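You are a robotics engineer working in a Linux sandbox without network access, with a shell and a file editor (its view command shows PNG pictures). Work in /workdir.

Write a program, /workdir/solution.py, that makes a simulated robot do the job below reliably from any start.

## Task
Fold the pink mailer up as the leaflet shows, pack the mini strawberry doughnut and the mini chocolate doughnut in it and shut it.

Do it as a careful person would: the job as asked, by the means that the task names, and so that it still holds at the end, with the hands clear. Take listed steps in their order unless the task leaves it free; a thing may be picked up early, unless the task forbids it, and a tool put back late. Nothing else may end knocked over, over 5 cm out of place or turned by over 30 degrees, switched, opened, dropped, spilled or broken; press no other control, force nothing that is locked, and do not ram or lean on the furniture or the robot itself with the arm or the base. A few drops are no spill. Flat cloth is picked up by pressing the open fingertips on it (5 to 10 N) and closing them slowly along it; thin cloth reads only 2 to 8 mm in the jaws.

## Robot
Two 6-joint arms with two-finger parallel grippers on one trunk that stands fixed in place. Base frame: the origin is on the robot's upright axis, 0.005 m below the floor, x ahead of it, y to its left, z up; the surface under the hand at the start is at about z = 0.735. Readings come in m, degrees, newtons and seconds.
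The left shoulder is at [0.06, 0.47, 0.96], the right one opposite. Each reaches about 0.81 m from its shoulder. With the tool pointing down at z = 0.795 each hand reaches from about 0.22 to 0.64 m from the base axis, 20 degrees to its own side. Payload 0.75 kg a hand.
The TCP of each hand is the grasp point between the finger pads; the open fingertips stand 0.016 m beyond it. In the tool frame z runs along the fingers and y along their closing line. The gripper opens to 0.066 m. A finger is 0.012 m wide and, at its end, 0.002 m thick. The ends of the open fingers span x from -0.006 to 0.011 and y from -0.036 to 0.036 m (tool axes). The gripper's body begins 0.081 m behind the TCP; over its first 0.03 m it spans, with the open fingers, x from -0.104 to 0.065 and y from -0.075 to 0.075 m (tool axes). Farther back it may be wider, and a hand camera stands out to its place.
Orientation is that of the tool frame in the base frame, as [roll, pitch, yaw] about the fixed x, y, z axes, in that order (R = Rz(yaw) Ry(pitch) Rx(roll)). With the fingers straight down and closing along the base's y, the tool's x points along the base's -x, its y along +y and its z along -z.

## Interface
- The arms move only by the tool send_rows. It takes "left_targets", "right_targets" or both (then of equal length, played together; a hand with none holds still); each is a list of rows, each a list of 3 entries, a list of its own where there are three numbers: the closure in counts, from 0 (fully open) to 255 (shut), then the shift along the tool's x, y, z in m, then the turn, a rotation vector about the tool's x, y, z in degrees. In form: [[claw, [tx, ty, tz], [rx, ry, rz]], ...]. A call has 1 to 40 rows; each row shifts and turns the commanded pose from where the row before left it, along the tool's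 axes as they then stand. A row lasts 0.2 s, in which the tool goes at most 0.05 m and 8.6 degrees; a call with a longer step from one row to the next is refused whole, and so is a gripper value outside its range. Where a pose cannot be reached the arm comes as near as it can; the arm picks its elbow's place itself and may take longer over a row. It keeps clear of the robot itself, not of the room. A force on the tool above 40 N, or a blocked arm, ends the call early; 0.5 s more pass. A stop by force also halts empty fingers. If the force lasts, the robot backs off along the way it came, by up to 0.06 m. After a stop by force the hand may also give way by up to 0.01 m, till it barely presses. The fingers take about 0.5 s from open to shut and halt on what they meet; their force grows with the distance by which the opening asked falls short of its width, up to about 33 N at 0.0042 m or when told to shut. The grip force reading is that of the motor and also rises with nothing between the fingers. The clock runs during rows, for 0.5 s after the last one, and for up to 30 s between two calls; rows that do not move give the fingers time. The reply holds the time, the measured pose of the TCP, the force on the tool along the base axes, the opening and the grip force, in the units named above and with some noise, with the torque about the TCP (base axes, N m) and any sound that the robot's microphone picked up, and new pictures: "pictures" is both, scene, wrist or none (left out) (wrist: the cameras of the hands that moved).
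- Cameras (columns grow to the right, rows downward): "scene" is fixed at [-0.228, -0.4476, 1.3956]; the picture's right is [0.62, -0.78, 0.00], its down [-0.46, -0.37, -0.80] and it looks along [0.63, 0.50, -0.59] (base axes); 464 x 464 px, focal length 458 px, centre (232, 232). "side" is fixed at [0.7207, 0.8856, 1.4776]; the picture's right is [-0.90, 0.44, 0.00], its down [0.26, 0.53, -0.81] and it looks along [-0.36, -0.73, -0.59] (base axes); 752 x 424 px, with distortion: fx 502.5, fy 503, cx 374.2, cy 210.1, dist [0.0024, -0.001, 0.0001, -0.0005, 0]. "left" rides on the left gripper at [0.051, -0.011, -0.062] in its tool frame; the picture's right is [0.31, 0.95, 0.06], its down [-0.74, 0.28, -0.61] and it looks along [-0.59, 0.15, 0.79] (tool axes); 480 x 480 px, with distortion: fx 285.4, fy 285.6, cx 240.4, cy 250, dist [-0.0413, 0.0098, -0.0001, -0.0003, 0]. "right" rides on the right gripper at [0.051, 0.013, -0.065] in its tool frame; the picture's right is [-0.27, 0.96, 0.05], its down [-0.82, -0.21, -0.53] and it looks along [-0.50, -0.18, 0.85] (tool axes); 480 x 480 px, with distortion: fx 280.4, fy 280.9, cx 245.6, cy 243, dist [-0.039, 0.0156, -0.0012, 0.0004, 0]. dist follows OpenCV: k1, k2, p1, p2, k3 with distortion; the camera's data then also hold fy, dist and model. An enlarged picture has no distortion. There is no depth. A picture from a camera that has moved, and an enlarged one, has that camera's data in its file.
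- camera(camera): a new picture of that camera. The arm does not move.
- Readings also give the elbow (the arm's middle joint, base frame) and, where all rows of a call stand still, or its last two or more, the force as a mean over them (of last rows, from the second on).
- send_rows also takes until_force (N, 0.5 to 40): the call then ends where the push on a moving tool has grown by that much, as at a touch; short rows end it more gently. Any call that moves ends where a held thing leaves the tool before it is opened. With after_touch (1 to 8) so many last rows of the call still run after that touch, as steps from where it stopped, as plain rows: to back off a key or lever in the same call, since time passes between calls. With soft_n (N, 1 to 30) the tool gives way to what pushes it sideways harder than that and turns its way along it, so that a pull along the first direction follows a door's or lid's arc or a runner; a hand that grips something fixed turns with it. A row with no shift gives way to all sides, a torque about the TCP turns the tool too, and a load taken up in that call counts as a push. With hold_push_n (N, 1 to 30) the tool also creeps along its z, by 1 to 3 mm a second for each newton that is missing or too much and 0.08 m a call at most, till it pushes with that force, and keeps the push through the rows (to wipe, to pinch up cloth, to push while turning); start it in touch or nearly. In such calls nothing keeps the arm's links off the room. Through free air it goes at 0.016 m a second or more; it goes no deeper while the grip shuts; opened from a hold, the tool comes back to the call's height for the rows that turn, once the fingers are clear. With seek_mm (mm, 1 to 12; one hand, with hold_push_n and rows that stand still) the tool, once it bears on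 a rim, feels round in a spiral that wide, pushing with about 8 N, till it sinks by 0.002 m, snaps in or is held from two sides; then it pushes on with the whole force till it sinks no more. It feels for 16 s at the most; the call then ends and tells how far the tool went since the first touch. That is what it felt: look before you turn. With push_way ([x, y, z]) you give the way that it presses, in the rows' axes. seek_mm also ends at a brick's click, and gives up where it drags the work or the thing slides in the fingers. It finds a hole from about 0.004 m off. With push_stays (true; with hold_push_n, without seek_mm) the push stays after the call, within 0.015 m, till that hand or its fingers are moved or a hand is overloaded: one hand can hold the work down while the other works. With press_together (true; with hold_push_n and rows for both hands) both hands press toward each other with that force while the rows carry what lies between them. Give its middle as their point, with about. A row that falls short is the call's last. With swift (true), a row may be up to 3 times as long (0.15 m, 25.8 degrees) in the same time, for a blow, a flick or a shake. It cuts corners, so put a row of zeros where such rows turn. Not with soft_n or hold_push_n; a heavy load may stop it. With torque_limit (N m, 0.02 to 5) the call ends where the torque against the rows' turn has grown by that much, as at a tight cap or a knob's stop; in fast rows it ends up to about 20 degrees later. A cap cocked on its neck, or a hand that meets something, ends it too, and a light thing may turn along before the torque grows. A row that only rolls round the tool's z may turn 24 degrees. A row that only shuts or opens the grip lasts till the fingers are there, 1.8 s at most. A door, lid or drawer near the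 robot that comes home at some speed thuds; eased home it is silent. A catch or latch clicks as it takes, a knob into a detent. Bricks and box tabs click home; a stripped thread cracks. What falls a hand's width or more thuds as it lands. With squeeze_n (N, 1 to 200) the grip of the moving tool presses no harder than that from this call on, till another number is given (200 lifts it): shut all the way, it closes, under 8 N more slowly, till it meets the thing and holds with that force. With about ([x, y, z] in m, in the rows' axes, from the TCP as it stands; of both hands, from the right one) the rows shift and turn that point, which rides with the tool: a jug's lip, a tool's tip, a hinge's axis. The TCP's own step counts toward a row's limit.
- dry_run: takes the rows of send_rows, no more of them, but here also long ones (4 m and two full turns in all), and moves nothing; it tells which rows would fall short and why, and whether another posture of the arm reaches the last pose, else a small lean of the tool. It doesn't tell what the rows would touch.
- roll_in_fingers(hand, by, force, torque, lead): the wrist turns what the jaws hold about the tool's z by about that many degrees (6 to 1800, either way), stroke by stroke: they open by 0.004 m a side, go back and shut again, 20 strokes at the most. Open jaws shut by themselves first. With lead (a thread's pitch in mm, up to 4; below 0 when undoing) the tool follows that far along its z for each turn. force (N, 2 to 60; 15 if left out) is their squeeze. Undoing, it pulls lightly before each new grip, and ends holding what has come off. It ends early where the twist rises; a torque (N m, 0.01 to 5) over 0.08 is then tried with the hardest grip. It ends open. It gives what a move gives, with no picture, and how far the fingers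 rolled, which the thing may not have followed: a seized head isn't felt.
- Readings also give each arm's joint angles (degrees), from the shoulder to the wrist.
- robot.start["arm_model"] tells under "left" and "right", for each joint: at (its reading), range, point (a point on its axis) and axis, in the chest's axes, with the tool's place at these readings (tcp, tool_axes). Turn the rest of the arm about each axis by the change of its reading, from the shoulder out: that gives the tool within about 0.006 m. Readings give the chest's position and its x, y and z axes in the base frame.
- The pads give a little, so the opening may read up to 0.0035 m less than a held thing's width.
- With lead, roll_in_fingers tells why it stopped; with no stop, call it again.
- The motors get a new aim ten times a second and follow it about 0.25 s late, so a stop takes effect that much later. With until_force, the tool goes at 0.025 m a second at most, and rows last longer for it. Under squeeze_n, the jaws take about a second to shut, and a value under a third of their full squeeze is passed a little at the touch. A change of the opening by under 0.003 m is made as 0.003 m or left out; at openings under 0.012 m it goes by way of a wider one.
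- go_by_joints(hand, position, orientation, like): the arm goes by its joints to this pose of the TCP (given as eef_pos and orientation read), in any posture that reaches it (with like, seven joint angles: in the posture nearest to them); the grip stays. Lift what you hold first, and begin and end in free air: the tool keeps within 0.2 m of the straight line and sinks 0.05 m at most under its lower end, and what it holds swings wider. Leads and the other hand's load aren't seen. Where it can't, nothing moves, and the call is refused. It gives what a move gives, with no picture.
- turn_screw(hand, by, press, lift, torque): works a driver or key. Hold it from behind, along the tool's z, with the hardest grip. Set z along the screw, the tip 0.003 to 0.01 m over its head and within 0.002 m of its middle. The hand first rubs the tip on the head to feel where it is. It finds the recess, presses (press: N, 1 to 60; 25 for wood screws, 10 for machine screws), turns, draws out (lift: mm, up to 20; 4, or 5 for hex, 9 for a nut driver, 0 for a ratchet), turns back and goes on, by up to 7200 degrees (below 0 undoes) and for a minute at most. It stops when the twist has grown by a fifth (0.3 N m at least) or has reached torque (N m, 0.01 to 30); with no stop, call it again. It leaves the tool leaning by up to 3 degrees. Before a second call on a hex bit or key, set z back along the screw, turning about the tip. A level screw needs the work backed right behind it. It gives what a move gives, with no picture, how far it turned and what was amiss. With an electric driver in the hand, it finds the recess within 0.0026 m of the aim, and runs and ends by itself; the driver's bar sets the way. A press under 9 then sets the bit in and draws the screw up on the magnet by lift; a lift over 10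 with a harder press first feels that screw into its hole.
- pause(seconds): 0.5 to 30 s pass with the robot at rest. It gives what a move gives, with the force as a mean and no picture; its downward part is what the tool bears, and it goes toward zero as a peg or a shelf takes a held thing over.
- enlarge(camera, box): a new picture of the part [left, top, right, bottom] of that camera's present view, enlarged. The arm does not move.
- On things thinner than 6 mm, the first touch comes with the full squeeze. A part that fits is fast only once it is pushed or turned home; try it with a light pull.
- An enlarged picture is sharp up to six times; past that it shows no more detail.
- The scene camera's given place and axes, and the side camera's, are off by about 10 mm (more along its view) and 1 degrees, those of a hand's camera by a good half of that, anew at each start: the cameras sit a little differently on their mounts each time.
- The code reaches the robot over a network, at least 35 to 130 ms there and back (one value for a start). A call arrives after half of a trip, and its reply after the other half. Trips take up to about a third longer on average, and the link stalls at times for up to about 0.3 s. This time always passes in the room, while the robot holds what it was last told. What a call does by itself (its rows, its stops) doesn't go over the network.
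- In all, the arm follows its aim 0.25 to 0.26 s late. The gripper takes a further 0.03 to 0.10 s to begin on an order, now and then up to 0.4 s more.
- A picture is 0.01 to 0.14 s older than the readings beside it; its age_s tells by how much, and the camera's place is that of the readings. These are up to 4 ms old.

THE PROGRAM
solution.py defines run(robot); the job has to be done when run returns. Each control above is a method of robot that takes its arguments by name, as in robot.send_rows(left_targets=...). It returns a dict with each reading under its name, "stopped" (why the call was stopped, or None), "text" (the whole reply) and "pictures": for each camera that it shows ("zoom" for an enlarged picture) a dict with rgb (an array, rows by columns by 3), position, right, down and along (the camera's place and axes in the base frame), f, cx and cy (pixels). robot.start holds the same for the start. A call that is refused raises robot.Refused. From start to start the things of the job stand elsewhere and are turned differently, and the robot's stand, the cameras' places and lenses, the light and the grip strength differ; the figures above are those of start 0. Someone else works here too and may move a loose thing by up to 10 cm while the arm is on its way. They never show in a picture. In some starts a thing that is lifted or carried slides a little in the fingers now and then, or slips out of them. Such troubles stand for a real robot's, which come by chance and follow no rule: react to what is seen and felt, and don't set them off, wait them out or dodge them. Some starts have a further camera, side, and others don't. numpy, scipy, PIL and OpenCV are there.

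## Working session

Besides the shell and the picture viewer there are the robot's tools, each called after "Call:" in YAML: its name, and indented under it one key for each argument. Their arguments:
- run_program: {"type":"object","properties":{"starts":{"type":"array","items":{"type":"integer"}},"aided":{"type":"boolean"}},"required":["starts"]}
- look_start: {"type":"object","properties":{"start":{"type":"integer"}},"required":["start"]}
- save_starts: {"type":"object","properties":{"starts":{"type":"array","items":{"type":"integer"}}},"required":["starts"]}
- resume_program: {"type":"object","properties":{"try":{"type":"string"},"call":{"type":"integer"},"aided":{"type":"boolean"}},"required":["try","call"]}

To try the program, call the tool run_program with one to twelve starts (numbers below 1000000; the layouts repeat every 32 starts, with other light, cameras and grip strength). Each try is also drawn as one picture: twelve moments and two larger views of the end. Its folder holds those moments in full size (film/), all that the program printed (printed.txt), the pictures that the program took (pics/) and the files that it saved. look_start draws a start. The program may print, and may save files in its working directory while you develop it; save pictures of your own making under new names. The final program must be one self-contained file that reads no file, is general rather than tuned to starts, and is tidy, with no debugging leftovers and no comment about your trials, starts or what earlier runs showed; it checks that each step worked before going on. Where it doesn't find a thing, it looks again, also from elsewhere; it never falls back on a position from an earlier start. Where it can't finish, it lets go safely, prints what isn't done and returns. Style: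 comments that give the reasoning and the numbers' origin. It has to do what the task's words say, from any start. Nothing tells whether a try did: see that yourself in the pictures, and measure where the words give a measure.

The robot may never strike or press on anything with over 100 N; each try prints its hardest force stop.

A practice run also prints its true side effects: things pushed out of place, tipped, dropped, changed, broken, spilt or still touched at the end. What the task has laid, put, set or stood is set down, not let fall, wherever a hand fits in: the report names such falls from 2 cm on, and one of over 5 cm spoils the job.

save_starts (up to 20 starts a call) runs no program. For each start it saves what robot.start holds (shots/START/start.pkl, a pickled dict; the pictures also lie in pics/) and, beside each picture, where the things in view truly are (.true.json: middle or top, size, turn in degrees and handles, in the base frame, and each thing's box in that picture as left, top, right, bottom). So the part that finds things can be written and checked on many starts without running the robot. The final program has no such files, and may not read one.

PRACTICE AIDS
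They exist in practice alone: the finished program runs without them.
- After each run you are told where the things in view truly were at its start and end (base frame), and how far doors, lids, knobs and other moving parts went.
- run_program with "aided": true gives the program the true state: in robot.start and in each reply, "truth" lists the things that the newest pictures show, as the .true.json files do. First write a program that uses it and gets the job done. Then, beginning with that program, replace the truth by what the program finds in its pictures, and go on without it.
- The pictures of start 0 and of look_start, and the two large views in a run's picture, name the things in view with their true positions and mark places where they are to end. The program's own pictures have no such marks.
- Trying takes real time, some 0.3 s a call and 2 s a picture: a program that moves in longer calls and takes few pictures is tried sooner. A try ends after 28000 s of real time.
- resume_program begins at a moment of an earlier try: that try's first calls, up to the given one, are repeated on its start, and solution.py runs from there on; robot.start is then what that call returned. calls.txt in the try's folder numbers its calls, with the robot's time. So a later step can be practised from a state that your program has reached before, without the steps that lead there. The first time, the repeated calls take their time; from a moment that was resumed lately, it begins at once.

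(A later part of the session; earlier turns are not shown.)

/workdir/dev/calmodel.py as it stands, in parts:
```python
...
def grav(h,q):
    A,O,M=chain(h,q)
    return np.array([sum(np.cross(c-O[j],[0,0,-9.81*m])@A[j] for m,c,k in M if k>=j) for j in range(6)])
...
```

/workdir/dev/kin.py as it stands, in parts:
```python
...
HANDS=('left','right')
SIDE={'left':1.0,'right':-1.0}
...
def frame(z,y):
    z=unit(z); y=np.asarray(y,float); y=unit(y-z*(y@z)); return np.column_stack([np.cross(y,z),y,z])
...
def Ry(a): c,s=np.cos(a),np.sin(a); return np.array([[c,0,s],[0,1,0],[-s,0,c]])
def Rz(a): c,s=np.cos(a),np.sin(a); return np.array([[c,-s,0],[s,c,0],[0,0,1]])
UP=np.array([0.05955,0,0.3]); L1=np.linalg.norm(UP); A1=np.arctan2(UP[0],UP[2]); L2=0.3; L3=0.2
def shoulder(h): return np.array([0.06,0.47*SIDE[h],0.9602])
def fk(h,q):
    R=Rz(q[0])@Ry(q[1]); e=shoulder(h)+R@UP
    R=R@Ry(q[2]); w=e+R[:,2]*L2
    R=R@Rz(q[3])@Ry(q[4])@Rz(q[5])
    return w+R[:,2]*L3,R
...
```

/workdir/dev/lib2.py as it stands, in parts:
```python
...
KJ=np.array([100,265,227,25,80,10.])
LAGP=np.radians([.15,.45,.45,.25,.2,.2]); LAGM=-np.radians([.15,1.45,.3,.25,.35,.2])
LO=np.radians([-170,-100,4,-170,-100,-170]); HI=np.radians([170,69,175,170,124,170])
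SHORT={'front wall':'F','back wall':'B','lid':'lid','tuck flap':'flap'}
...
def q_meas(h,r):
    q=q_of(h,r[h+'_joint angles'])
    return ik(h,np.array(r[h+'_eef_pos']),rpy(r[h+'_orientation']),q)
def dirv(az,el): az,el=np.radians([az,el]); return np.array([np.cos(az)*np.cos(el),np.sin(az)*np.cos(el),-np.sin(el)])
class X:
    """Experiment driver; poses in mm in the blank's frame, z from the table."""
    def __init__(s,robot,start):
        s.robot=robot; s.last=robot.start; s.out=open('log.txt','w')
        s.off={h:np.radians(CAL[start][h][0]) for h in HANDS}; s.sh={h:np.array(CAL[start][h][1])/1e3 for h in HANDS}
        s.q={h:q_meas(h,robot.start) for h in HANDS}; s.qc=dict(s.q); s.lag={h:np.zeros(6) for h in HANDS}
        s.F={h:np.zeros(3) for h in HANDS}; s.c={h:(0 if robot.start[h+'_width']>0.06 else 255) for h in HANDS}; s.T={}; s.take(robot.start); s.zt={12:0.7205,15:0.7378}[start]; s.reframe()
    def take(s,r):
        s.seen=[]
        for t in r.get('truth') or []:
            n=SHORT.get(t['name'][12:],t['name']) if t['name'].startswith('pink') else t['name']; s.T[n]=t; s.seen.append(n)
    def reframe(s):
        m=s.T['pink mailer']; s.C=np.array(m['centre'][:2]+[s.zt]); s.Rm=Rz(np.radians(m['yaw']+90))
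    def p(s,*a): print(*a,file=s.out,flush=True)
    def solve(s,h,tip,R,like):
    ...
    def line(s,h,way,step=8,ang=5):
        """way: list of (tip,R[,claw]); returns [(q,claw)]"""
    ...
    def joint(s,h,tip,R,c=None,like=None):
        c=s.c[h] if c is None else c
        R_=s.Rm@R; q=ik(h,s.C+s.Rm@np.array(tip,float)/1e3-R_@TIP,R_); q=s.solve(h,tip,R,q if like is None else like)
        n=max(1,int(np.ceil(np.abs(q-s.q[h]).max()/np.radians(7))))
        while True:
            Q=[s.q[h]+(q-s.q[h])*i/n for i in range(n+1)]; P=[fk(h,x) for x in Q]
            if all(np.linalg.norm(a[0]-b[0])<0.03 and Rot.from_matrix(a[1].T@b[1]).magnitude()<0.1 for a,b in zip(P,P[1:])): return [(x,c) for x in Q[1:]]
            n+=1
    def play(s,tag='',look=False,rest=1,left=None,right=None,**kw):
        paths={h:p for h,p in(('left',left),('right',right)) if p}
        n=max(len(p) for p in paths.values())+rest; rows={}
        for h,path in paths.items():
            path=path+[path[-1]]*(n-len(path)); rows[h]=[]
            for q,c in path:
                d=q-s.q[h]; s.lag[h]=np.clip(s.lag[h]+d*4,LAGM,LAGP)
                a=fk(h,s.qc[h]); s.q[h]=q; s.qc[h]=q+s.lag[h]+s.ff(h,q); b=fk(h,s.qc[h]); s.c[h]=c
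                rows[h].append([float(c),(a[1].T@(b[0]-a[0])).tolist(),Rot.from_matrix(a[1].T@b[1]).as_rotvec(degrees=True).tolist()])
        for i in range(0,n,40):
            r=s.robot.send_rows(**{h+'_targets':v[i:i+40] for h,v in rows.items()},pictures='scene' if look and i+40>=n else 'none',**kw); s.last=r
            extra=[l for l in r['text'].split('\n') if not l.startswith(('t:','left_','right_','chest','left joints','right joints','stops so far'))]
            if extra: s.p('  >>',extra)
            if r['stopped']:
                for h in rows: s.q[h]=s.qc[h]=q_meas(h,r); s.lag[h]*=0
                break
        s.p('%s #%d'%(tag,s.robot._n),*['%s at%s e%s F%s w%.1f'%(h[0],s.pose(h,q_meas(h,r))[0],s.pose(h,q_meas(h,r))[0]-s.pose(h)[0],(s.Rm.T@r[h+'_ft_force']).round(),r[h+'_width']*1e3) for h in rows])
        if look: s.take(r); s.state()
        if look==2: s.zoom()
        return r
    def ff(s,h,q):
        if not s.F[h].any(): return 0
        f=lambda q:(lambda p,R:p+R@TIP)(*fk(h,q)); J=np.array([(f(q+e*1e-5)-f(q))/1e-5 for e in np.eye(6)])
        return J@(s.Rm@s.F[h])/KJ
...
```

```bash
cd /workdir && cat dev/calfit.py dev/calmodel.py dev/e1.py; cat shots/12/pics/*scene*.true.json | head -c 3500
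```

```text
exec(open('dev/kin.py').read()); exec(open('dev/lib1.py').read())
import sys
from scipy.optimize import least_squares
from scipy.ndimage import map_coordinates, gaussian_filter1d
np.set_printoptions(suppress=True,linewidth=200,precision=1)
half=[(-107.5,0),(-109.1,5.8),(-113,9.6),(-118.4,11.2),(-118.4,90),(-116.5,91),(-115.4,108.8),(-100.7,133.7),(-55,133.7),(-50.9,129.3),(-49.2,129.3),(-49.2,165.3),(-45,165.5),(-44.8,181),(-42,240.7),(-10.4,240.7),(-8.1,243.8),(8.1,243.8),(10.4,240.7),(42,240.7),(44.8,181),(45,165.5),(49.2,165.3),(49.2,129.3),(50.9,129.3),(55,133.7),(100.7,133.7),(115.4,108.8),(116.7,91),(119.7,89.7),(119.7,83),(122,83),(122.8,93),(126,103.5),(130,111),(139.5,124.7),(148,134),(160.3,144.5),(181.8,144.6),(204.6,83),(211.3,82.5),(211.5,78),(253.5,77.9),(261.2,76.4),(268.5,72),(274,64),(275.8,55)]
OUT=np.array(half+[(u,-v) for u,v in half[:0:-1]])/1000
pts=[];tan=[]
for a,b in zip(OUT,np.roll(OUT,-1,0)):
    L=np.linalg.norm(b-a); n=int(L/0.004)
    for i in range(n): pts.append([*(a+(b-a)*(i+.5)/n),0.0014]); tan.append([*((b-a)/L),0])
pts=np.array(pts);tan=np.array(tan); nor=np.stack([-tan[:,1],tan[:,0],tan[:,2]],1)
def project(c,Rc,pc,P):
    d=(P-pc)@Rc; z=np.maximum(d[:,2],1e-3); x=d[:,0]/z;y=d[:,1]/z; k=c.get('dist',np.zeros(5)); r=np.minimum(x*x+y*y,4); g=1+k[0]*r+k[1]*r*r
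    return np.stack([(x*g+2*k[2]*x*y+k[3]*(r+2*x*x))*c['f']+c['cx']-.5,(y*g+k[2]*(r+2*y*y)+2*k[3]*x*y)*c.get('fy',c['f'])+c['cy']-.5],1)
def fit(c,C,Rm):
    im=cv2.GaussianBlur(c['rgb'].astype('f4'),(0,0),0.8)+4
    mag=np.log(im[...,0]*im[...,2]/im[...,1]**2); dark=cv2.dilate((im.max(2)<48).astype('u1'),np.ones((5,5)))
    pink=((mag>0.1)&(im[...,0]>70)).astype('f4')
    R0=np.column_stack([c['right'],c['down'],c['along']]); p0=c['position']
    P=C+pts@Rm.T; N=nor@Rm.T
    pose=lambda x:(Rot.from_rotvec(x[3:]).as_matrix()@R0,p0+x[:3])
    x=np.zeros(6)
    for rad in(45,35,25,15,8,4,3,3):
        p=project(c,*pose(x),P); t=project(c,*pose(x),P+tan@Rm.T*1e-3)-p; n=np.stack([t[:,1],-t[:,0]],1); n/=np.linalg.norm(n,axis=1)[:,None]
        n*=np.sign(((project(c,*pose(x),P+N*1e-3)-p)*n).sum(1))[:,None]
        s=np.arange(-rad-2,rad+2.1,.25); S=p[:,None]+n[:,None]*s[None,:,None]
        src=pink if rad>5 else np.log(im[...,2])*0+im[...,2]/100
        pf=map_coordinates(src,[S[...,1],S[...,0]],order=1,mode='nearest'); g=-gaussian_filter1d(pf,4,axis=1,order=1)
        k=np.argmax(g*(1-0.3*np.abs(s)/rad*(rad>5)),1); i=np.arange(len(k)); T=S[i,k]
        ok=(g[i,k]>(0.05 if rad>5 else 0.012))&(T.min(1)>3)&(T.max(1)<476)
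        T2=T+n*6; ok&=map_coordinates(dark,[T2[:,1],T2[:,0]],order=0,mode='nearest')==0
        f=lambda x:np.r_[((project(c,*pose(x),P[ok])-T[ok])*n[ok]).sum(1),x[:3]/0.01*(rad>5)*rad/5,x[3:]/0.1*(rad>5)]
        r=least_squares(f,x,loss='cauchy',f_scale=rad/6); x=r.x
    cov=np.linalg.inv(r.jac.T@r.jac)*0.3**2
    return pose(x),x,ok.sum(),np.median(np.abs(r.fun)),np.sqrt(np.diag(cov)),(P[ok],T[ok],n[ok])
if __name__=='__main__':
  for run in sys.argv[1:]:
    st,log=pickle.load(open(f'runs/{run}/cal.pkl','rb'))
    TT={t['name']:t for t in st['truth']}; m=TT['pink mailer']
    d=np.array(TT['pink mailer left inner wall']['handles'][0])-TT['pink mailer right inner wall']['handles'][0]
    C=np.array(m['centre']); Rm=Rz(np.arctan2(-d[0],d[1])); res=[]
    for h,q0,q,r in log:
        if h not in r['pictures']: continue
        c=r['pictures'][h]; (Rc,pc),x,n,e,sd,obs=fit(c,C,Rm)
        res.append((h,q0,q,q_meas(h,r),{k:v for k,v in c.items() if k!='rgb'},Rc,pc,n,e,sd,obs))
        tcp=np.array(r[h+'_eef_pos']); dt=pc+Rot.from_rotvec(x[3:]).apply(tcp-c['position'])-tcp
        if len(res)%3==0: print(h,np.degrees(q).round(),'dtcp',dt*1e3,'rot',np.degrees(x[3:]),n,'%.2f'%e,sd[:3]*1e3)
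    pickle.dump(res,open(f'runs/{run}/fit.pkl','wb'))
exec(open('dev/kin.py').read()); exec(open('dev/lib1.py').read())
import sys
from scipy.optimize import least_squares
np.set_printoptions(suppress=True,linewidth=200,precision=2)
def chain(h,q):
    A=[];O=[]
    R=Rz(q[0]); s=shoulder(h); A+=[R[:,2],R[:,1]]; O+=[s,s]
    R=R@Ry(q[1]); e=s+R@UP; A.append(R[:,1]);O.append(e); c1=s+R@[0.02,0,0.226]
    R=R@Ry(q[2]); w=e+R[:,2]*L2; A.append(R[:,2]);O.append(w); c2=e+R[:,2]*.106; c3=e+R[:,2]*.251
    R=R@Rz(q[3]); A.append(R[:,1]);O.append(w)
    R=R@Ry(q[4]); A.append(R[:,2]);O.append(w); c4=w+R[:,2]*.07
    R=R@Rz(q[5]); c5=w+R@[-0.025,0,0.11]
    return A,O,[(0.79,c1,1),(0.32,c2,2),(0.41,c3,3),(0.2,c4,4),(0.6,c5,5)]
def grav(h,q):
    A,O,M=chain(h,q)
    return np.array([sum(np.cross(c-O[j],[0,0,-9.81*m])@A[j] for m,c,k in M if k>=j) for j in range(6)])
for run in sys.argv[1:]:
  res=pickle.load(open(f'runs/{run}/fit.pkl','rb'))
  for H in HANDS:
    D=[r for r in res if r[0]==H and r[7]>120]
    G=[grav(H,r[3]) for r in D]
    def f(x,use):
        out=[]
        for r,g in zip(D,G):
            h,q0,qc,q,c,Rc,pc=r[:7]
            p,R=fk(h,q); Rm=R.T@np.column_stack([c['right'],c['down'],c['along']]); pm=R.T@(c['position']-p)
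            qq=q+np.radians(x[:6]+use[0]*x[12:18]*g+use[1]*x[18:24]*np.tanh(g/0.02)+use[2]*x[24:30]*np.tanh((qc-q0)/0.02))
            p,R=fk(h,qq); p=p+use[3]*x[30:33]/1e3
            p=p+R@(pm+x[6:9]/1e3); R=R@Rot.from_rotvec(x[9:12],degrees=True).as_matrix()@Rm
            if use[4]: R=Rot.from_rotvec(x[33:36],degrees=True).as_matrix()@R
            out.append(np.r_[(p-pc)*1e3,Rot.from_matrix(R@Rc.T).as_rotvec(degrees=True)*3])
        return np.r_[np.ravel(out),x*0.1]
    print(run,H,len(D))
    for use in([0,0,0,0,0],[0,0,0,1,0],[0,0,0,1,1],[1,0,0,1,0],[0,1,0,1,0],[1,1,1,1,0],[1,1,1,1,1]):
        r=least_squares(f,np.zeros(36),args=(use,),loss='soft_l1'); e=r.fun[:-36].reshape(-1,6)
        print(' ',use,np.median(np.abs(e),0)*1.48, r.x[np.abs(r.x)>1e-6] if use in([0,0,0,0,0],[1,1,1,1,0],[0,0,0,1,1]) else '')
def back(x):
    RH=frame(dirv(85,58),[-1,0,0])
    RS=frame(dirv(-90,58),[0,1,0])
    x.play('over',left=x.joint('left',(171,155,40),RS,255),right=x.joint('right',(-22,-72,40),RH,255))
    x.hold('right',(-22,-72),RH)
    x.L('down',((171,152,8),)); x.L('down',((171,152,0),),step=2)
    x.L('in',((171,143.5,0),),step=2,look=True)
    x.L('arc',*[(ap(Twing(0,0,a,1),(171,141.5,0.5))+[0,1.5,0],) for a in range(5,71,5)],look=2)
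    x.L('off',(x.pose('left')[0]+[0,10,15],),look=True)
    w=x.T['Lwing']['now']; b=x.T['B']['now']; l=x.T['lid']['now']; x.reframe()
    R0=frame([0,-1,0],[0,0,-1])
    G=lambda b,l,v=106:(ap(Twing(b,l,w,1),(171,v,1.35)),Twing(b,l,w,1)[:3,:3]@R0)
    x.L('pre',(*G(b,l,160),claw(20)),G(b,l),look=True)
    x.L('grip',(None,None,255),look=True,rest=3)
    x.L('lift',*[G(40*t,-10*t) for t in np.linspace(.1,1,10)],look=True)
    x.L('push',*[G(40+40*t,-10-25*t) for t in np.linspace(.1,1,10)],look=True)
    x.L('push',*[G(80+32*t,-35-25*t) for t in np.linspace(.1,1,10)],look=2)
    x.L('relax',*[G(112-22*t,-60+18*t) for t in np.linspace(.2,1,5)],look=True)
    x.L('open',(None,None,claw(30)),look=True,rest=3)
    x.L('out',G(90,-42,170),look=2)
{"time_s": 0.0, "things": [{"name": "pink mailer", "centre": [0.35, -0.019, 0.722], "size": [0.186, 0.095, 0.003], "yaw": -85.0, "tilt": 0, "foot_top_z": [0.72, 0.723], "box": [201, 252, 299, 312]}, {"name": "mini strawberry doughnut", "centre": [0.432, 0.297, 0.735], "size": [0.051, 0.051, 0.029], "yaw": 90.0, "tilt": 0, "foot_top_z": [0.72, 0.749], "box": [70, 302, 102, 328]}, {"name": "pink mailer inside", "top": [0.354, -0.019, 0.723], "size": [0.142, 0.068], "yaw": -85.0}, {"name": "mini chocolate doughnut", "centre": [0.451, -0.253, 0.735], "size": [0.051, 0.051, 0.029], "yaw": 1.0, "tilt": 0, "foot_top_z": [0.72, 0.749], "box": [291, 211, 311, 227]}, {"name": "pink mailer right outer wall", "centre": [0.36, -0.148, 0.722], "moves": "turns", "axis": [-1.0, -0.08, 0.0], "pivot": [0.357, -0.112, 0.722], "now": -0.0, "shut_open": [90.0, 0.0], "box": [268, 240, 322, 272]}, {"name": "pink mailer right front ear", "centre": [0.278, -0.136, 0.722], "handles": [[0.282, -0.15, 0.722]], "moves": "turns", "axis": [-1.0, -0.08, 0.0], "pivot":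 [0.274, -0.115, 0.722], "now": -0.0, "shut_open": [90.0, 0.0], "box": [299, 266, 328, 282]}, {"name": "pink mailer right wall top", "centre": [0.363, -0.186, 0.722], "moves": "turns", "axis": [-1.0, -0.08, 0.0], "pivot": [0.363, -0.183, 0.722], "now": -0.0, "shut_open": [90.0, 0.0], "box": [291, 240, 322, 258]}, {"name": "pink mailer right inner wall", "centre": [0.366, -0.224, 0.722], "handles": [[0.369, -0.251, 0.722]], "moves": "turns", "axis": [-1.0, -0.08, 0.0], "pivot": [0.364, -0.19, 0.722], "now": -0.0, "shut_open": [90.0, 0.0], "box": [292, 230, 340, 257]}, {"name": "pink mailer left inner wall", "centre": [0.333, 0.186, 0.722], "handles": [[0.331, 0.213, 0.722]], "moves": "turns", "axis": [1.0, 0.08, 0.0], "pivot": [0.336, 0.152, 0.722], "now": -0.0, "shut_open": [90.0, 0.0], "box": [138, 304, 197, 350]}, {"name": "pink mailer left wall top", "centre": [0.336, 0.148, 0.722], "moves": "turns", "axis": [1.0, 0.08, 0.0], "pivot": [0.336, 0.145, 0.722], "now": -0.0, "shut_open": [90.0, 0.0], "box": [169, 303, 199, 331]}, {"name": "pink mailer right back ear", "centre": [0.44, -0.123, 0.722], "handles": [[0.437, -0.138, 0.722]], "moves": "turns", "axis": [-1.0, -0.08, 0.0], "pivot": [0.44, -0.102, 0.722], "now": 0.0, "shut_open": [90.0, 0.0], "box": [247, 235, 278, 252]}, {"name": "pink mailer left outer wall", "centre": [0.339, 0.11, 0.722], "moves": "turns", "axis": [1.0, 0.08, 0.0], "pivot": [0.342, 0.074, 0.722], "now": -0.0, "shut_open": [90.0, 0.0], "box": [170, 286, 231, 331]}, {"name": "pink mailer front wall", "centre": [0.267, -0.026, 0.722], "moves": "turns", "axis": [-0.08, 1.0, 0.0], "pivot": [0.302, -0.023, 0.722], "now": -0.0, "shut_open": [90.0, 0.0], "box": [232, 273, 313, 319]}, {"name": "pink mailer left front ear", "centre": [0.26, 0.085, 0.722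], "handles": [[0.262, 0.1, 0.722]], "moves": "turns", "axis": [1.0, 0.08, 0.0], "pivot": [0.259, 0.064, 0.722], "now": -0.0, "shut_open": [90.0, 0.0], "box": [217, 312, 241, 329]}, {"name": "pink mailer left back ear", "centre": [0.422, 0.098, 0.722], "handles": [[0.417, 0.112, 0.722]], "moves": "turns", "axis": [1.0, 0.08, 0.0], "pivot": [0.426, 0.077, 0.722], "now": 0.0, "shut_open": [90.0, 0.0], "box": [170, 269, 201, 294]}, {"name": "pink mailer back wall", "centre": [0.433, -0.012, 0.722], "moves": "turns", "axis": [0.08, -1.0, 0.0], "pivot": [0.397, -0.015, 0.722], "now": -0.0, "shut_open": [90.0, 0.0], "box": [183, 239, 266, 286]}]}
```

View /workdir/start0/pics/000_side.png

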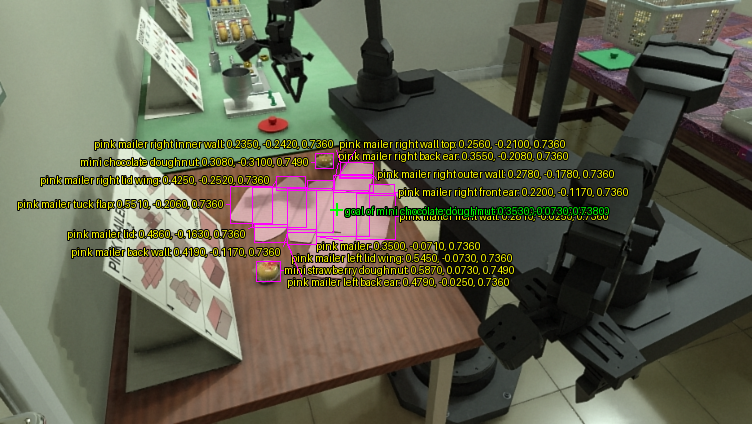

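```bash
cd /workdir && python3 - <<'E'
import re
s=open('dev/lib2.py').read()
s=s.replace("LAGP=np.radians([.15,.45,.45,.25,.2,.2]); LAGM=-np.radians([.15,1.45,.3,.25,.35,.2])\n",'''def grav(h,q):
    A=[];O=[]
    R=Rz(q[0]); s=shoulder(h); A+=[R[:,2],R[:,1]]; O+=[s,s]
    R=R@Ry(q[1]); e=s+R@UP; A.append(R[:,1]);O.append(e); c1=s+R@[0.02,0,0.226]
    R=R@Ry(q[2]); w=e+R[:,2]*L2; A.append(R[:,2]);O.append(w); c2=e+R[:,2]*.106; c3=e+R[:,2]*.251
    R=R@Rz(q[3]); A.append(R[:,1]);O.append(w)
    R=R@Ry(q[4]); A.append(R[:,2]);O.append(w); c4=w+R[:,2]*.07
    R=R@Rz(q[5]); c5=w+R@[-0.025,0,0.11]
    M=[(0.79,c1,1),(0.32,c2,2),(0.41,c3,3),(0.2,c4,4),(0.6,c5,5)]
    return np.array([sum(9.81*m*((c[0]-O[j][0])*A[j][1]-(c[1]-O[j][1])*A[j][0]) for m,c,k in M if k>=j) for j in range(6)])
def band(h,q):
    g=grav(h,q)
    return np.radians([0,-0.172*g[1],-0.15*g[2],-0.5*g[3],0,0]),np.radians([.17,.55+.068*abs(g[1]),.45,.24,.26,.2])
''')
s=s.replace("d=q-s.q[h]; s.lag[h]=np.clip(s.lag[h]+d*4,LAGM,LAGP)","d=q-s.qm[h]; mv=(np.abs(d)>0.001)|(d*s.lag[h]>0); s.lag[h]=np.where(mv,np.sign(d),s.lag[h]); s.qm[h]=np.where(mv,q,s.qm[h]); mid,hw=band(h,q)")
s=s.replace("s.qc[h]=q+s.lag[h]+s.ff(h,q)","s.qc[h]=q+mid+hw*s.lag[h]+s.ff(h,q)")
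s=s.replace("s.qc=dict(s.q);","s.qc=dict(s.q); s.qm=dict(s.q); s.rec=[];")
s=s.replace("            if extra: s.p","            for h in rows: s.rec.append((h,s.q[h],s.qc[h],s.lag[h],q_meas(h,r),r[h+'_ft_force'],r[h+'_moment'],tag))\n            if extra: s.p")
open('dev/lib2.py','w').write(s)
E
python3 - <<'E'
import os; os.chdir('/workdir')
exec(open('dev/kin.py').read()); exec(open('dev/lib2.py').read())
d=pickle.load(open('runs/010_start12/f.pkl','rb')); print(type(d),len(d)); print(d[0])
E
```

```text
<class 'list'> 144
('left', [1, -1, -1, 1, 1, 1], array([-0.4,  0.1,  1.7,  0.2,  1.2,  0. ]), array([-0.4,  0.1,  1.7,  0.2,  1.2,  0. ]))
```

```bash
cd /workdir && dev/mk <<'E'
def run(robot):
    x=X(robot,12); rng=np.random.default_rng(0)
    for k in range(14):
        P={};R={}
        for h in HANDS:
            sg=SIDE[h]
            while True:
                P[h]=np.array([rng.uniform(-60,200),sg*rng.uniform(130,250),rng.uniform(110,160)]); az=-sg*rng.uniform(40,110); el=rng.uniform(15,90)
                R[h]=frame(dirv(az,el),dirv(az+90,0))@Rz(rng.uniform(-1.5,1.5))
                try:
                    q=x.joint(h,P[h],R[h])[-1][0]
                    if q[4]>0.5 and q[4]<1.9: break
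                except RuntimeError: pass
        x.play('j',**{h:x.joint(h,P[h],R[h],255) for h in HANDS})
        for i in range(8):
            try: x.play('l',rest=i%2,**{h:x.line(h,[(P[h]+rng.uniform(-20,20,3),)],step=5) for h in HANDS})
            except RuntimeError: pass
    pickle.dump(x.rec,open('rec.pkl','wb'))
E
```

```text
(no output)
```

Call:
run_program:
  starts: [12]
  aided: true

```text
start 12: the program ran to its end; ended at 341 s after 132 calls; force stops 0; side effects: none; picture: runs/011_start12/film.png
truly, at the start (base frame, m): pink mailer middle [0.35, -0.019, 0.722], turned -85.0 degrees; mini strawberry doughnut middle [0.432, 0.297, 0.735], turned 90.0 degrees; pink mailer inside top [0.354, -0.019, 0.723], turned -85.0 degrees; mini chocolate doughnut middle [0.451, -0.253, 0.735], turned 1.0 degrees; pink mailer right outer wall middle [0.36, -0.148, 0.722], turned to -0.0 degrees (shut 90.0, open 0.0); pink mailer right front ear middle [0.278, -0.136, 0.722], turned to -0.0 degrees (shut 90.0, open 0.0); pink mailer right wall top middle [0.363, -0.186, 0.722], turned to -0.0 degrees (shut 90.0, open 0.0); pink mailer right inner wall middle [0.366, -0.224, 0.722], turned to -0.0 degrees (shut 90.0, open 0.0); pink mailer left inner wall middle [0.333, 0.186, 0.722], turned to -0.0 degrees (shut 90.0, open 0.0); pink mailer left wall top middle [0.336, 0.148, 0.722], turned to -0.0 degrees (shut 90.0, open 0.0); pink mailer right back ear middle [0.44, -0.123, 0.722], turned to 0.0 degrees (shut 90.0, open 0.0); pink mailer left outer wall middle [0.339, 0.11, 0.722], turned to -0.0 degrees (shut 90.0, open 0.0); pink mailer front wall middle [0.267, -0.026, 0.722], turned to -0.0 degrees (shut 90.0, open 0.0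); pink mailer left front ear middle [0.26, 0.085, 0.722], turned to -0.0 degrees (shut 90.0, open 0.0); pink mailer left back ear middle [0.422, 0.098, 0.722], turned to 0.0 degrees (shut 90.0, open 0.0); pink mailer back wall middle [0.433, -0.012, 0.722], turned to -0.0 degrees (shut 90.0, open 0.0)
truly, at the end (base frame, m): pink mailer middle [0.35, -0.019, 0.722], turned -85.0 degrees; mini strawberry doughnut middle [0.432, 0.297, 0.735], turned 90.0 degrees; pink mailer inside top [0.354, -0.019, 0.723], turned -85.0 degrees; mini chocolate doughnut middle [0.451, -0.253, 0.735], turned 1.0 degrees; pink mailer right inner wall middle [0.366, -0.224, 0.722], turned to -0.0 degrees (shut 90.0, open 0.0); pink mailer right back ear middle [0.44, -0.123, 0.722], turned to 0.0 degrees (shut 90.0, open 0.0); pink mailer right lid wing middle [0.521, -0.113, 0.722], turned to 0.0 degrees (shut 90.0, open 0.0); pink mailer right wall top middle [0.363, -0.186, 0.722], turned to -0.0 degrees (shut 90.0, open 0.0); pink mailer left lid wing middle [0.504, 0.102, 0.722], turned to 0.0 degrees (shut 90.0, open 0.0); pink mailer right outer wall middle [0.36, -0.148, 0.722], turned to -0.0 degrees (shut 90.0, open 0.0); pink mailer left back ear middle [0.422, 0.098, 0.722], turned to 0.0 degrees (shut 90.0, open 0.0); pink mailer left inner wall middle [0.333, 0.186, 0.722], turned to -0.0 degrees (shut 90.0, open 0.0); pink mailer left wall top middle [0.336, 0.148, 0.722], turned to -0.0 degrees (shut 90.0, open 0.0); pink mailer left outer wall middle [0.339, 0.11, 0.722], turned to -0.0 degrees (shut 90.0, open 0.0); pink mailer back wall middle [0.433, -0.012, 0.722], turned to -0.0 degrees (shut 90.0, open 0.0); pink mailer right front ear middle [0.278, -0.136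, 0.722], turned to -0.0 degrees (shut 90.0, open 0.0)
truly, parts that move: pink mailer right outer wall turns from 90 (shut) to 0 (open) degrees: -0 at the start, -0 to -0 on the way, -0 at the end; pink mailer right front ear turns from 90 (shut) to 0 (open) degrees: -0 at the start, -0 to -0 on the way, -0 at the end; pink mailer right wall top turns from 90 (shut) to 0 (open) degrees: -0 at the start, -0 to -0 on the way, -0 at the end; pink mailer right inner wall turns from 90 (shut) to 0 (open) degrees: -0 at the start, -0 to -0 on the way, -0 at the end; pink mailer left inner wall turns from 90 (shut) to 0 (open) degrees: -0 at the start, -0 to -0 on the way, -0 at the end; pink mailer left wall top turns from 90 (shut) to 0 (open) degrees: -0 at the start, -0 to -0 on the way, -0 at the end; pink mailer right back ear turns from 90 (shut) to 0 (open) degrees: 0 at the start, 0 to 0 on the way, 0 at the end; pink mailer left outer wall turns from 90 (shut) to 0 (open) degrees: -0 at the start, -0 to -0 on the way, -0 at the end
```

```bash
cd /workdir && cat > dev/band.py <<'E'
exec(open('dev/kin.py').read()); exec(open('dev/lib2.py').read())
import sys
np.set_printoptions(precision=3)
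d=pickle.load(open(sys.argv[1],'rb'))
E=np.array([fk(r[0],r[4])[0]-fk(r[0],r[1])[0] for r in d])*1e3; print('pos err',E.mean(0),E.std(0),np.abs(E).max(0))
e=np.degrees([r[4]-r[1] for r in d]); print(e.mean(0),e.std(0))
Y=np.degrees([r[2]-r[4] for r in d]); G=np.array([grav(r[0],r[4]) for r in d]); D=np.array([r[3] for r in d])
for j in range(6):
    A=np.c_[np.ones(len(d)),G[:,j],D[:,j],D[:,j]*abs(G[:,j])]
    c=np.linalg.lstsq(A,Y[:,j],rcond=1e-6)[0]; r=A@c-Y[:,j]; print(j,c,r.std(),np.median(abs(r))*1.48,G[:,j].min(),G[:,j].max())
E
python3 dev/band.py runs/011_start12/rec.pkl; grep -c '>>' runs/011_start12/log.txt; grep '>>' runs/011_start12/log.txt | head -3
```

```text
pos err [ 2.593 -0.582  7.741] [5.764 4.59  3.223] [84.873 32.44  27.355]
[ 0.051 -0.501 -0.525  0.028  0.233 -0.041] [0.251 0.456 1.214 3.151 0.676 7.342]
0 [-0.05   0.     0.191  0.   ] 0.250103536994325 0.14829210720163377 0.0 0.0
1 [-0.093 -0.082  0.53   0.075] 0.4288975634659099 0.4295948061285669 3.6339640931631516 9.199379478892872
2 [ 0.486 -0.138  1.359 -0.242] 1.201497632187171 0.67139399530017 1.1349122057062164 3.9628594336991316
3 [0.059 1.359 0.472 0.209] 3.0872845007412897 0.6767106044008232 -0.5822579521247713 0.42280269811735927
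4 [-0.204  0.512  0.19   0.294] 0.65017307254863 0.3569504540123242 -0.7615673349590514 0.43568635123391325
5 [  0.142 -21.823  -0.564  34.453] 7.029009903210598 1.0562255930470044 -0.13767704397808095 0.10172813202570778
0
```

```bash
cd /workdir && python3 - <<'E'
exec(open('dev/kin.py').read()); exec(open('dev/lib2.py').read())
np.set_printoptions(precision=2)
d=pickle.load(open('runs/011_start12/rec.pkl','rb'))
for H in HANDS:
  for r in [r for r in d if r[0]==H][:60:3]:
    print(r[0][0],r[7],np.degrees(r[1]).round().astype(int),r[3].astype(int),np.degrees(r[2]-r[4]),((fk(r[0],r[4])[0]-fk(r[0],r[1])[0])*1e3).round())
E
ls runs/010_start12; grep -v '^ *$' runs/010_start12/calls.txt | cut -c1-150 | head -5
```

```text
l j [-42  27  95   5  43  65] [ 1  1  1  1 -1  1] [ 0.23  0.35  0.84  0.31 -0.75  0.11] [ 3. -4.  9.]
l l [-42  30  93   5  42  66] [ 1  1  1 -1 -1  1] [ 0.36  0.67  0.5  -0.15 -0.15  0.25] [ 3. -5. 11.]
l l [-42  23 100   5  43  65] [-1 -1  1  1 -1 -1] [-0.19 -1.7   0.83  0.54 -0.59 -0.47] [ 3. -4.  8.]
l j [-24  28  93 -37  40 123] [ 1 -1 -1 -1 -1  1] [ 0.29 -1.38 -0.56  0.25  0.01  0.12] [ 3. -4. 12.]
l l [-21  29  93 -39  40 127] [ 1  1 -1 -1 -1  1] [ 0.24  0.36 -0.31  0.31 -0.37  0.09] [ 4. -4. 10.]
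l l [-25  25  93 -35  41 120] [-1 -1  1 -1 -1 -1] [-0.18 -2.    0.77  0.29 -0.41 -0.24] [ 4. -3.  8.]
l j [-31  39  68  -6  65 -11] [-1  1 -1  1  1 -1] [-0.17  0.02  0.3   0.2  -0.24 -0.01] [ 4. -3. 11.]
l l [-29  36  71  -6  65  -9] [ 1 -1  1 -1 -1  1] [ 0.25 -2.61  1.63  0.24 -0.98  0.51] [ 4. -5.  9.]
l l [-31  44  62  -6  66 -11] [-1  1 -1  1 -1 -1] [-0.17  0.14 -0.02  0.21 -0.51 -0.1 ] [ 4. -2. 11.]
l j [-28  29  91 -11  36 -22] [ 1 -1  1 -1 -1 -1] [-0.05 -2.06  0.97  0.86 -0.76 -0.54] [ 5. -3.  9.]
l l [-29  28  96 -12  33 -21] [-1 -1  1 -1 -1  1] [-0.07 -2.16  0.95  0.12 -0.19  0.28] [ 5. -5.  7.]
l l [-26  31  88 -12  38 -19] [ 1  1 -1  1  1 -1] [ 0.16 -0.06  0.16  0.85 -0.44 -0.53] [ 4. -4.  8.]
l j [-28  26  95 -11  51 149] [ 1 -1  1 -1  1  1] [ 0.21 -1.92  1.1   0.38 -0.15  0.25] [ 4. -5.  8.]
l l [-28  27  97 -12  48 150] [ 1 -1  1 -1 -1  1] [ 0.17 -2.12  1.37  0.54 -0.78 -0.06] [ 5. -6.  7.]
l l [-27  27  92 -11  53 149] [-1  1 -1  1 -1 -1] [-0.27 -0.06  0.45  0.55 -0.86 -0.56] [ 6. -3.  8.]
l j [-32  14 127 -72  45  81] [-1 -1  1 -1 -1 -1] [-0.13 -1.48  1.06 -0.13 -0.58  0.25] [ 5. -5.  7.]
l l [-32  11 130 -72  45  81] [ 1 -1  1 -1 -1  1] [ 0.23 -1.18  0.87 -0.   -0.53  0.21] [ 4. -4.  8.]
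l l [-29  13 125 -69  48  79] [-1 -1 -1  1  1 -1] [-0.12 -1.49 -0.09  0.33 -0.07  0.33] [ 4. -4.  6.]
l l [-33   9 129 -70  45  77] [ 1 -1  1  1  1 -1] [ 0.19 -1.43  1.1   0.02 -0.21  0.08] [ 4. -4.  7.]
l l [-17  35  75 -27  67  67] [ 1  1 -1  1  1 -1] [ 0.11 -0.03  0.17  0.59 -0.3  -0.26] [ 4. -3.  9.]
r j [ 34  42  60   4  69 -17] [-1  1 -1  1 -1 -1] [-0.02  0.26  0.1  -0.28 -0.54 -0.02] [ 4.  3. 13.]
r l [ 34  44  57   4  69 -17] [-1 -1  1  1 -1 -1] [-0.09 -1.95  0.16 -0.25  0.08 -0.15] [ 2.  3. 10.]
r l [ 36  43  62   3  66 -15] [ 1 -1  1 -1 -1  1] [ 0.16 -1.79  0.16 -0.43 -0.18  0.22] [ 2.  2. 10.]
r j [  7  35 101  64  82 -97] [-1 -1  1  1  1 -1] [-0.38 -1.64  0.17 -0.27  0.43  0.15] [2. 3. 6.]
r l [  7  33 100  63  83 -95] [-1 -1  1 -1  1  1] [-0.2  -1.81  0.29 -0.59 -0.06  0.66] [2. 2. 5.]
r l [  6  37 100  63  82 -98] [-1  1 -1 -1  1  1] [-0.34  0.31 -0.7  -0.73 -0.11  0.59] [1. 3. 6.]
r j [ 11  26 109  52  61 -69] [ 1 -1  1 -1 -1  1] [ 0.08 -1.41  0.11 -0.84 -0.45  0.6 ] [2. 3. 7.]
r l [  9  23 111  51  62 -68] [-1 -1 -1 -1  1  1] [-0.22 -1.68 -0.48 -0.83 -0.25  0.78] [2. 3. 6.]
r l [ 12  29 107  53  59 -69] [-1  1  1  1 -1 -1] [-0.34  0.35  0.57 -0.31 -0.36  0.15] [4. 4. 7.]
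r j [  29   42   58    5   78 -135] [ 1  1 -1 -1  1 -1] [ 0.18  0.6  -0.66 -0.44  0.25 -0.07] [ 2.  2. 11.]
r l [  28   44   50    5   84 -135] [-1  1 -1 -1  1 -1] [-0.15  0.83 -1.12 -0.38  0.52  0.  ] [ 1.  1. 11.]
r l [  30   44   58    5   76 -134] [ 1 -1  1  1 -1  1] [ 0.2  -1.86  0.34 -0.36 -0.06  0.52] [ 2.  4. 10.]
r j [ 18  45  60  37  82 -59] [-1  1 -1  1  1  1] [-0.18  0.27 -0.35 -0.28 -0.02  0.45] [ 2.  3. 11.]
r l [ 18  49  49  36  86 -55] [ 1  1 -1 -1  1  1] [ 0.15  0.82 -1.37 -0.54  0.52  0.63] [ 0.  2. 11.]
r l [ 19  43  66  37  78 -60] [ 1 -1  1  1 -1  1] [ 0.23 -1.71 -0.05 -0.21 -0.37  0.47] [ 1.  2. 10.]
r j [ 13  33 114 113  51 131] [-1 -1  1  1 -1  1] [-1.14 -4.22 10.35 13.3  -6.08 35.78] [ 6. 32. 27.]
r l [ 11  34 112 110  53 131] [-1  1 -1 -1  1  1] [-0.52  0.23 -0.76 -1.11 -0.44  0.7 ] [1. 4. 7.]
r l [ 15  37 109 114  50 131] [-1  1 -1 -1  1 -1] [-0.53  0.46 -0.81 -0.74 -0.08  0.04] [1. 4. 8.]
r l [ 16  33 111 114  49 132] [ 1  1  1  1 -1 -1] [-0.13  0.45  0.01 -1.   -0.52  0.54] [2. 2. 8.]
r l [ 12  32 100  57  53 -94] [-1  1 -1  1 -1 -1] [-0.21  0.31 -0.49 -1.25 -0.16  0.92] [6. 4. 9.]
calls.txt
f.pkl
film
film.png
pics
printed.txt
solution.py
1 1.5 s go_by_joints
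2 3.0 s go_by_joints
3 3.8 s send_rows
4 4.7 s send_rows
5 5.5 s send_rows
```

```bash
cd /workdir && grep -n "go_by_joints" runs/010_start12/solution.py; python3 - <<'E'
s=open('dev/lib2.py').read()
s=s.replace("; s.reframe()\n    def take","; s.reframe()\n        if sync:\n            for h in HANDS: s.sync(h)\n        else: s.load()\n    def sync(s,h):\n        p,R=fk(h,s.q[h]); s.last=s.robot.go_by_joints(hand=h,position=p.tolist(),orientation=Rot.from_matrix(R).as_euler('xyz',degrees=True).tolist(),like=s.last[h+'_joint angles']); s.qc[h]=s.q[h]\n    def save(s,name='state.pkl'): pickle.dump({k:getattr(s,k) for k in('q','qc','qm','lag','F','c','T','C','Rm')},open(name,'wb')); s.p('saved',name,s.robot._n)\n    def take")
s=s.replace("def __init__(s,robot,start):","def __init__(s,robot,start,state=None):").replace("if sync:","if not state:").replace("else: s.load()","else: s.__dict__.update(pickle.load(open('/workdir/runs/'+state,'rb')))")
open('dev/lib2.py','w').write(s)
s=open('solution.py').read(); open('/tmp/run.py','w').write(s[s.index('def run(robot)'):])
E
dev/mk < /tmp/run.py
```

```text
67:            r=robot.go_by_joints(hand=h,position=p.tolist(),orientation=Rot.from_matrix(R).as_euler('xyz',degrees=True).tolist(),like=[d[0]*m,d[1],0,d[2],d[3]*m,d[4],d[5]*m]); A.q[h]=Q[h]
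```

Call:
run_program:
  starts: [12]
  aided: true

```text
start 12: the program ran to its end; ended at 343 s after 134 calls; force stops 0; side effects: none; picture: runs/012_start12/film.png
truly, at the start (base frame, m): pink mailer middle [0.35, -0.019, 0.722], turned -85.0 degrees; mini strawberry doughnut middle [0.432, 0.297, 0.735], turned 90.0 degrees; pink mailer inside top [0.354, -0.019, 0.723], turned -85.0 degrees; mini chocolate doughnut middle [0.451, -0.253, 0.735], turned 1.0 degrees; pink mailer right outer wall middle [0.36, -0.148, 0.722], turned to -0.0 degrees (shut 90.0, open 0.0); pink mailer right front ear middle [0.278, -0.136, 0.722], turned to -0.0 degrees (shut 90.0, open 0.0); pink mailer right wall top middle [0.363, -0.186, 0.722], turned to -0.0 degrees (shut 90.0, open 0.0); pink mailer right inner wall middle [0.366, -0.224, 0.722], turned to -0.0 degrees (shut 90.0, open 0.0); pink mailer left inner wall middle [0.333, 0.186, 0.722], turned to -0.0 degrees (shut 90.0, open 0.0); pink mailer left wall top middle [0.336, 0.148, 0.722], turned to -0.0 degrees (shut 90.0, open 0.0); pink mailer right back ear middle [0.44, -0.123, 0.722], turned to 0.0 degrees (shut 90.0, open 0.0); pink mailer left outer wall middle [0.339, 0.11, 0.722], turned to -0.0 degrees (shut 90.0, open 0.0); pink mailer front wall middle [0.267, -0.026, 0.722], turned to -0.0 degrees (shut 90.0, open 0.0); pink mailer left front ear middle [0.26, 0.085, 0.722], turned to -0.0 degrees (shut 90.0, open 0.0); pink mailer left back ear middle [0.422, 0.098, 0.722], turned to 0.0 degrees (shut 90.0, open 0.0); pink mailer back wall middle [0.433, -0.012, 0.722], turned to -0.0 degrees (shut 90.0, open 0.0)
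truly, at the end (base frame, m): pink mailer middle [0.35, -0.019, 0.722], turned -85.0 degrees; mini strawberry doughnut middle [0.432, 0.297, 0.735], turned 90.0 degrees; pink mailer inside top [0.354, -0.019, 0.723], turned -85.0 degrees; mini chocolate doughnut middle [0.451, -0.253, 0.735], turned 1.0 degrees; pink mailer right inner wall middle [0.366, -0.224, 0.722], turned to -0.0 degrees (shut 90.0, open 0.0); pink mailer right back ear middle [0.44, -0.123, 0.722], turned to 0.0 degrees (shut 90.0, open 0.0); pink mailer right lid wing middle [0.521, -0.113, 0.722], turned to 0.0 degrees (shut 90.0, open 0.0); pink mailer right wall top middle [0.363, -0.186, 0.722], turned to -0.0 degrees (shut 90.0, open 0.0); pink mailer left lid wing middle [0.504, 0.102, 0.722], turned to 0.0 degrees (shut 90.0, open 0.0); pink mailer right outer wall middle [0.36, -0.148, 0.722], turned to -0.0 degrees (shut 90.0, open 0.0); pink mailer left back ear middle [0.422, 0.098, 0.722], turned to 0.0 degrees (shut 90.0, open 0.0); pink mailer left inner wall middle [0.333, 0.186, 0.722], turned to -0.0 degrees (shut 90.0, open 0.0); pink mailer left wall top middle [0.336, 0.148, 0.722], turned to -0.0 degrees (shut 90.0, open 0.0); pink mailer left outer wall middle [0.339, 0.11, 0.722], turned to -0.0 degrees (shut 90.0, open 0.0); pink mailer right front ear middle [0.278, -0.136, 0.722], turned to -0.0 degrees (shut 90.0, open 0.0); pink mailer back wall middle [0.433, -0.012, 0.722], turned to -0.0 degrees (shut 90.0, open 0.0)
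truly, parts that move: pink mailer right outer wall turns from 90 (shut) to 0 (open) degrees: -0 at the start, -0 to -0 on the way, -0 at the end; pink mailer right front ear turns from 90 (shut) to 0 (open) degrees: -0 at the start, -0 to -0 on the way, -0 at the end; pink mailer right wall top turns from 90 (shut) to 0 (open) degrees: -0 at the start, -0 to -0 on the way, -0 at the end; pink mailer right inner wall turns from 90 (shut) to 0 (open) degrees: -0 at the start, -0 to -0 on the way, -0 at the end; pink mailer left inner wall turns from 90 (shut) to 0 (open) degrees: -0 at the start, -0 to -0 on the way, -0 at the end; pink mailer left wall top turns from 90 (shut) to 0 (open) degrees: -0 at the start, -0 to -0 on the way, -0 at the end; pink mailer right back ear turns from 90 (shut) to 0 (open) degrees: 0 at the start, 0 to 0 on the way, 0 at the end; pink mailer left outer wall turns from 90 (shut) to 0 (open) degrees: -0 at the start, -0 to -0 on the way, -0 at the end
```

```bash
cd /workdir && python3 dev/band.py runs/012_start12/rec.pkl
```

```text
pos err [ 0.501 -0.524 -0.597] [5.795 3.247 2.78 ] [87.873 29.94  31.492]
[ 0.033  0.22  -0.173 -0.03  -0.016 -0.072] [0.26  0.441 1.193 3.04  0.634 7.371]
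0 [-0.032  0.     0.195  0.   ] 0.2587562184056619 0.13358254666250896 0.0 0.0
1 [-0.822 -0.081  0.498  0.08 ] 0.4126435495916376 0.42853630036891394 3.6782018286641778 9.236315597613043
2 [ 0.489 -0.256  1.305 -0.231] 1.1787115996412287 0.613775843122786 1.0436198291558867 3.939035845459463
3 [ 0.047 -0.301  0.489  0.173] 3.0235011704833266 0.613407169215721 -0.5718915234868628 0.4125684021285202
4 [0.029 0.218 0.176 0.349] 0.626076744162459 0.296249119492532 -0.7591647294783321 0.42640177870083046
5 [  0.2   -25.033  -0.431  32.769] 7.0281846297621575 0.9947996934629288 -0.13659193640269318 0.10195447808336167
```

```bash
cd /workdir && cat > dev/band.py <<'E'
exec(open('dev/kin.py').read()); exec(open('dev/lib2.py').read())
import sys
from scipy.optimize import least_squares
np.set_printoptions(precision=3)
d=pickle.load(open(sys.argv[1],'rb'))
E=np.array([fk(r[0],r[4])[0]-fk(r[0],r[1])[0] for r in d])*1e3
for i,r in enumerate(d):
    if np.abs(E[i]).max()>8: print(i,r[0],r[7],np.degrees(r[1]).round(),np.degrees(r[4]).round(),np.degrees(d[i-2][1]).round())
d=[r for r,e in zip(d,E) if np.abs(e).max()<8]; E=E[np.abs(E).max(1)<8]
print('pos err',E.mean(0),E.std(0),np.abs(E).max(0))
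e=np.degrees([r[4]-r[1] for r in d]); print(e.mean(0),e.std(0))
Y=np.degrees([r[2]-r[4] for r in d]); G=np.array([grav(r[0],r[4]) for r in d]); D=np.array([r[3] for r in d])
for j in range(6):
    A=np.c_[np.ones(len(d)),G[:,j],D[:,j],D[:,j]*abs(G[:,j])]
    c=least_squares(lambda c:np.r_[A@c-Y[:,j],c*.02],np.zeros(4),loss='soft_l1',f_scale=.1).x; r=A@c-Y[:,j]; print(j,c,r.std(),np.median(abs(r))*1.48)
for H in HANDS:
    for k in range(0,120,12): print(H[0],np.mean([e for r,e in zip(d,E) if r[0]==H][k:k+12],0).round(1),np.std([e for r,e in zip(d,E) if r[0]==H][k:k+12],0).round(1),end=' |')
    print()
E
python3 dev/band.py runs/012_start12/rec.pkl
```

```text
91 right j [ 13.  33. 114. 113.  51. 131.] [ 14.  35. 104.  99.  57.  95.] [ 17.  47.  58.  37.  82. -59.]
111 right j [ 13.  31. 100.  56.  54. -93.] [ 13.  31. 102.  66.  53. -56.] [ 16.  33. 111. 114.  49. 132.]
166 left j [ -33.   10.  154. -138.   51. -162.] [ -30.   10.  145. -111.   50.  -78.] [-25.   9. 128. -56.  47. 102.]
186 left j [-34.  15. 113.  -9.  32.  25.] [-33.  16. 122. -45.  38. -26.] [ -34.   17.  149. -140.   52. -161.]
225 right j [ 15.  13. 148. 125.  53. 133.] [ 13.  15. 142. 114.  57.  90.] [  5.  26. 116.  66.  76. -98.]
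245 right j [ 15.  25. 101.  45.  49. -29.] [ 15.  23. 105.  51.  49. -18.] [ 17.  13. 152. 130.  54. 129.]
pos err [ 0.886 -0.618 -0.659] [1.528 0.913 1.284] [3.967 2.994 4.631]
[ 0.025  0.202 -0.14   0.035 -0.07  -0.089] [0.158 0.388 0.471 0.304 0.282 0.365]
0 [-0.016  0.     0.172  0.   ] 0.15838976339250982 0.1278473375185582
1 [-0.982 -0.058  0.54   0.069] 0.3656381493602554 0.4203242733806733
2 [-0.339 -0.005  0.363  0.023] 0.47198579849320377 0.5704547176898379
3 [-0.027 -0.228  0.078  0.228] 0.27393958293429943 0.24109124449860858
4 [0.085 0.071 0.152 0.198] 0.27369059154096825 0.276026925749854
5 [ 0.128 -0.137  0.194 -0.525] 0.3628811708204602 0.32898724756081454
l [ 0.5 -0.8  0.4] [0.6 0.6 1. ] |l [ 1.7 -0.8 -0.3] [0.3 0.8 0.7] |l [ 2.1 -1.1 -1.1] [0.9 0.8 1.2] |l [ 2.4 -1.6 -0.5] [0.5 0.5 0.7] |l [ 2.  -1.6 -0.5] [0.6 0.5 0.7] |l [ 2.2 -1.5 -1. ] [0.6 0.5 0.8] |l [ 2.2 -1.  -1.7] [0.8 0.5 0.7] |l [ 2.1 -0.3 -2.6] [0.9 0.4 0.9] |l [ 2.4 -0.3 -2.3] [0.5 0.8 0.4] |l [ 2.9 -0.7 -2.1] [0.6 0.6 0.7] |
r [-0.1  0.1 -0.6] [1.  0.7 1.9] |r [ 0.1  0.2 -0.7] [0.5 0.5 0.7] |r [ 0.3  0.2 -0.4] [0.6 0.7 1.3] |r [-0.3  0.2 -0.2] [0.6 0.8 0.9] |r [-0.4  0.4 -0.9] [1.1 0.7 0.9] |r [-0.7 -0.1 -0.7] [0.3 0.5 0.5] |r [-0.7 -0.4  0.5] [0.8 1.3 0.6] |r [-0.6 -0.7  1.1] [0.3 0.7 0.5] |r [-0.5 -1.2  0.2] [0.6 0.5 0.8] |r [-1.  -1.3  0. ] [0.5 0.6 0.6] |
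```

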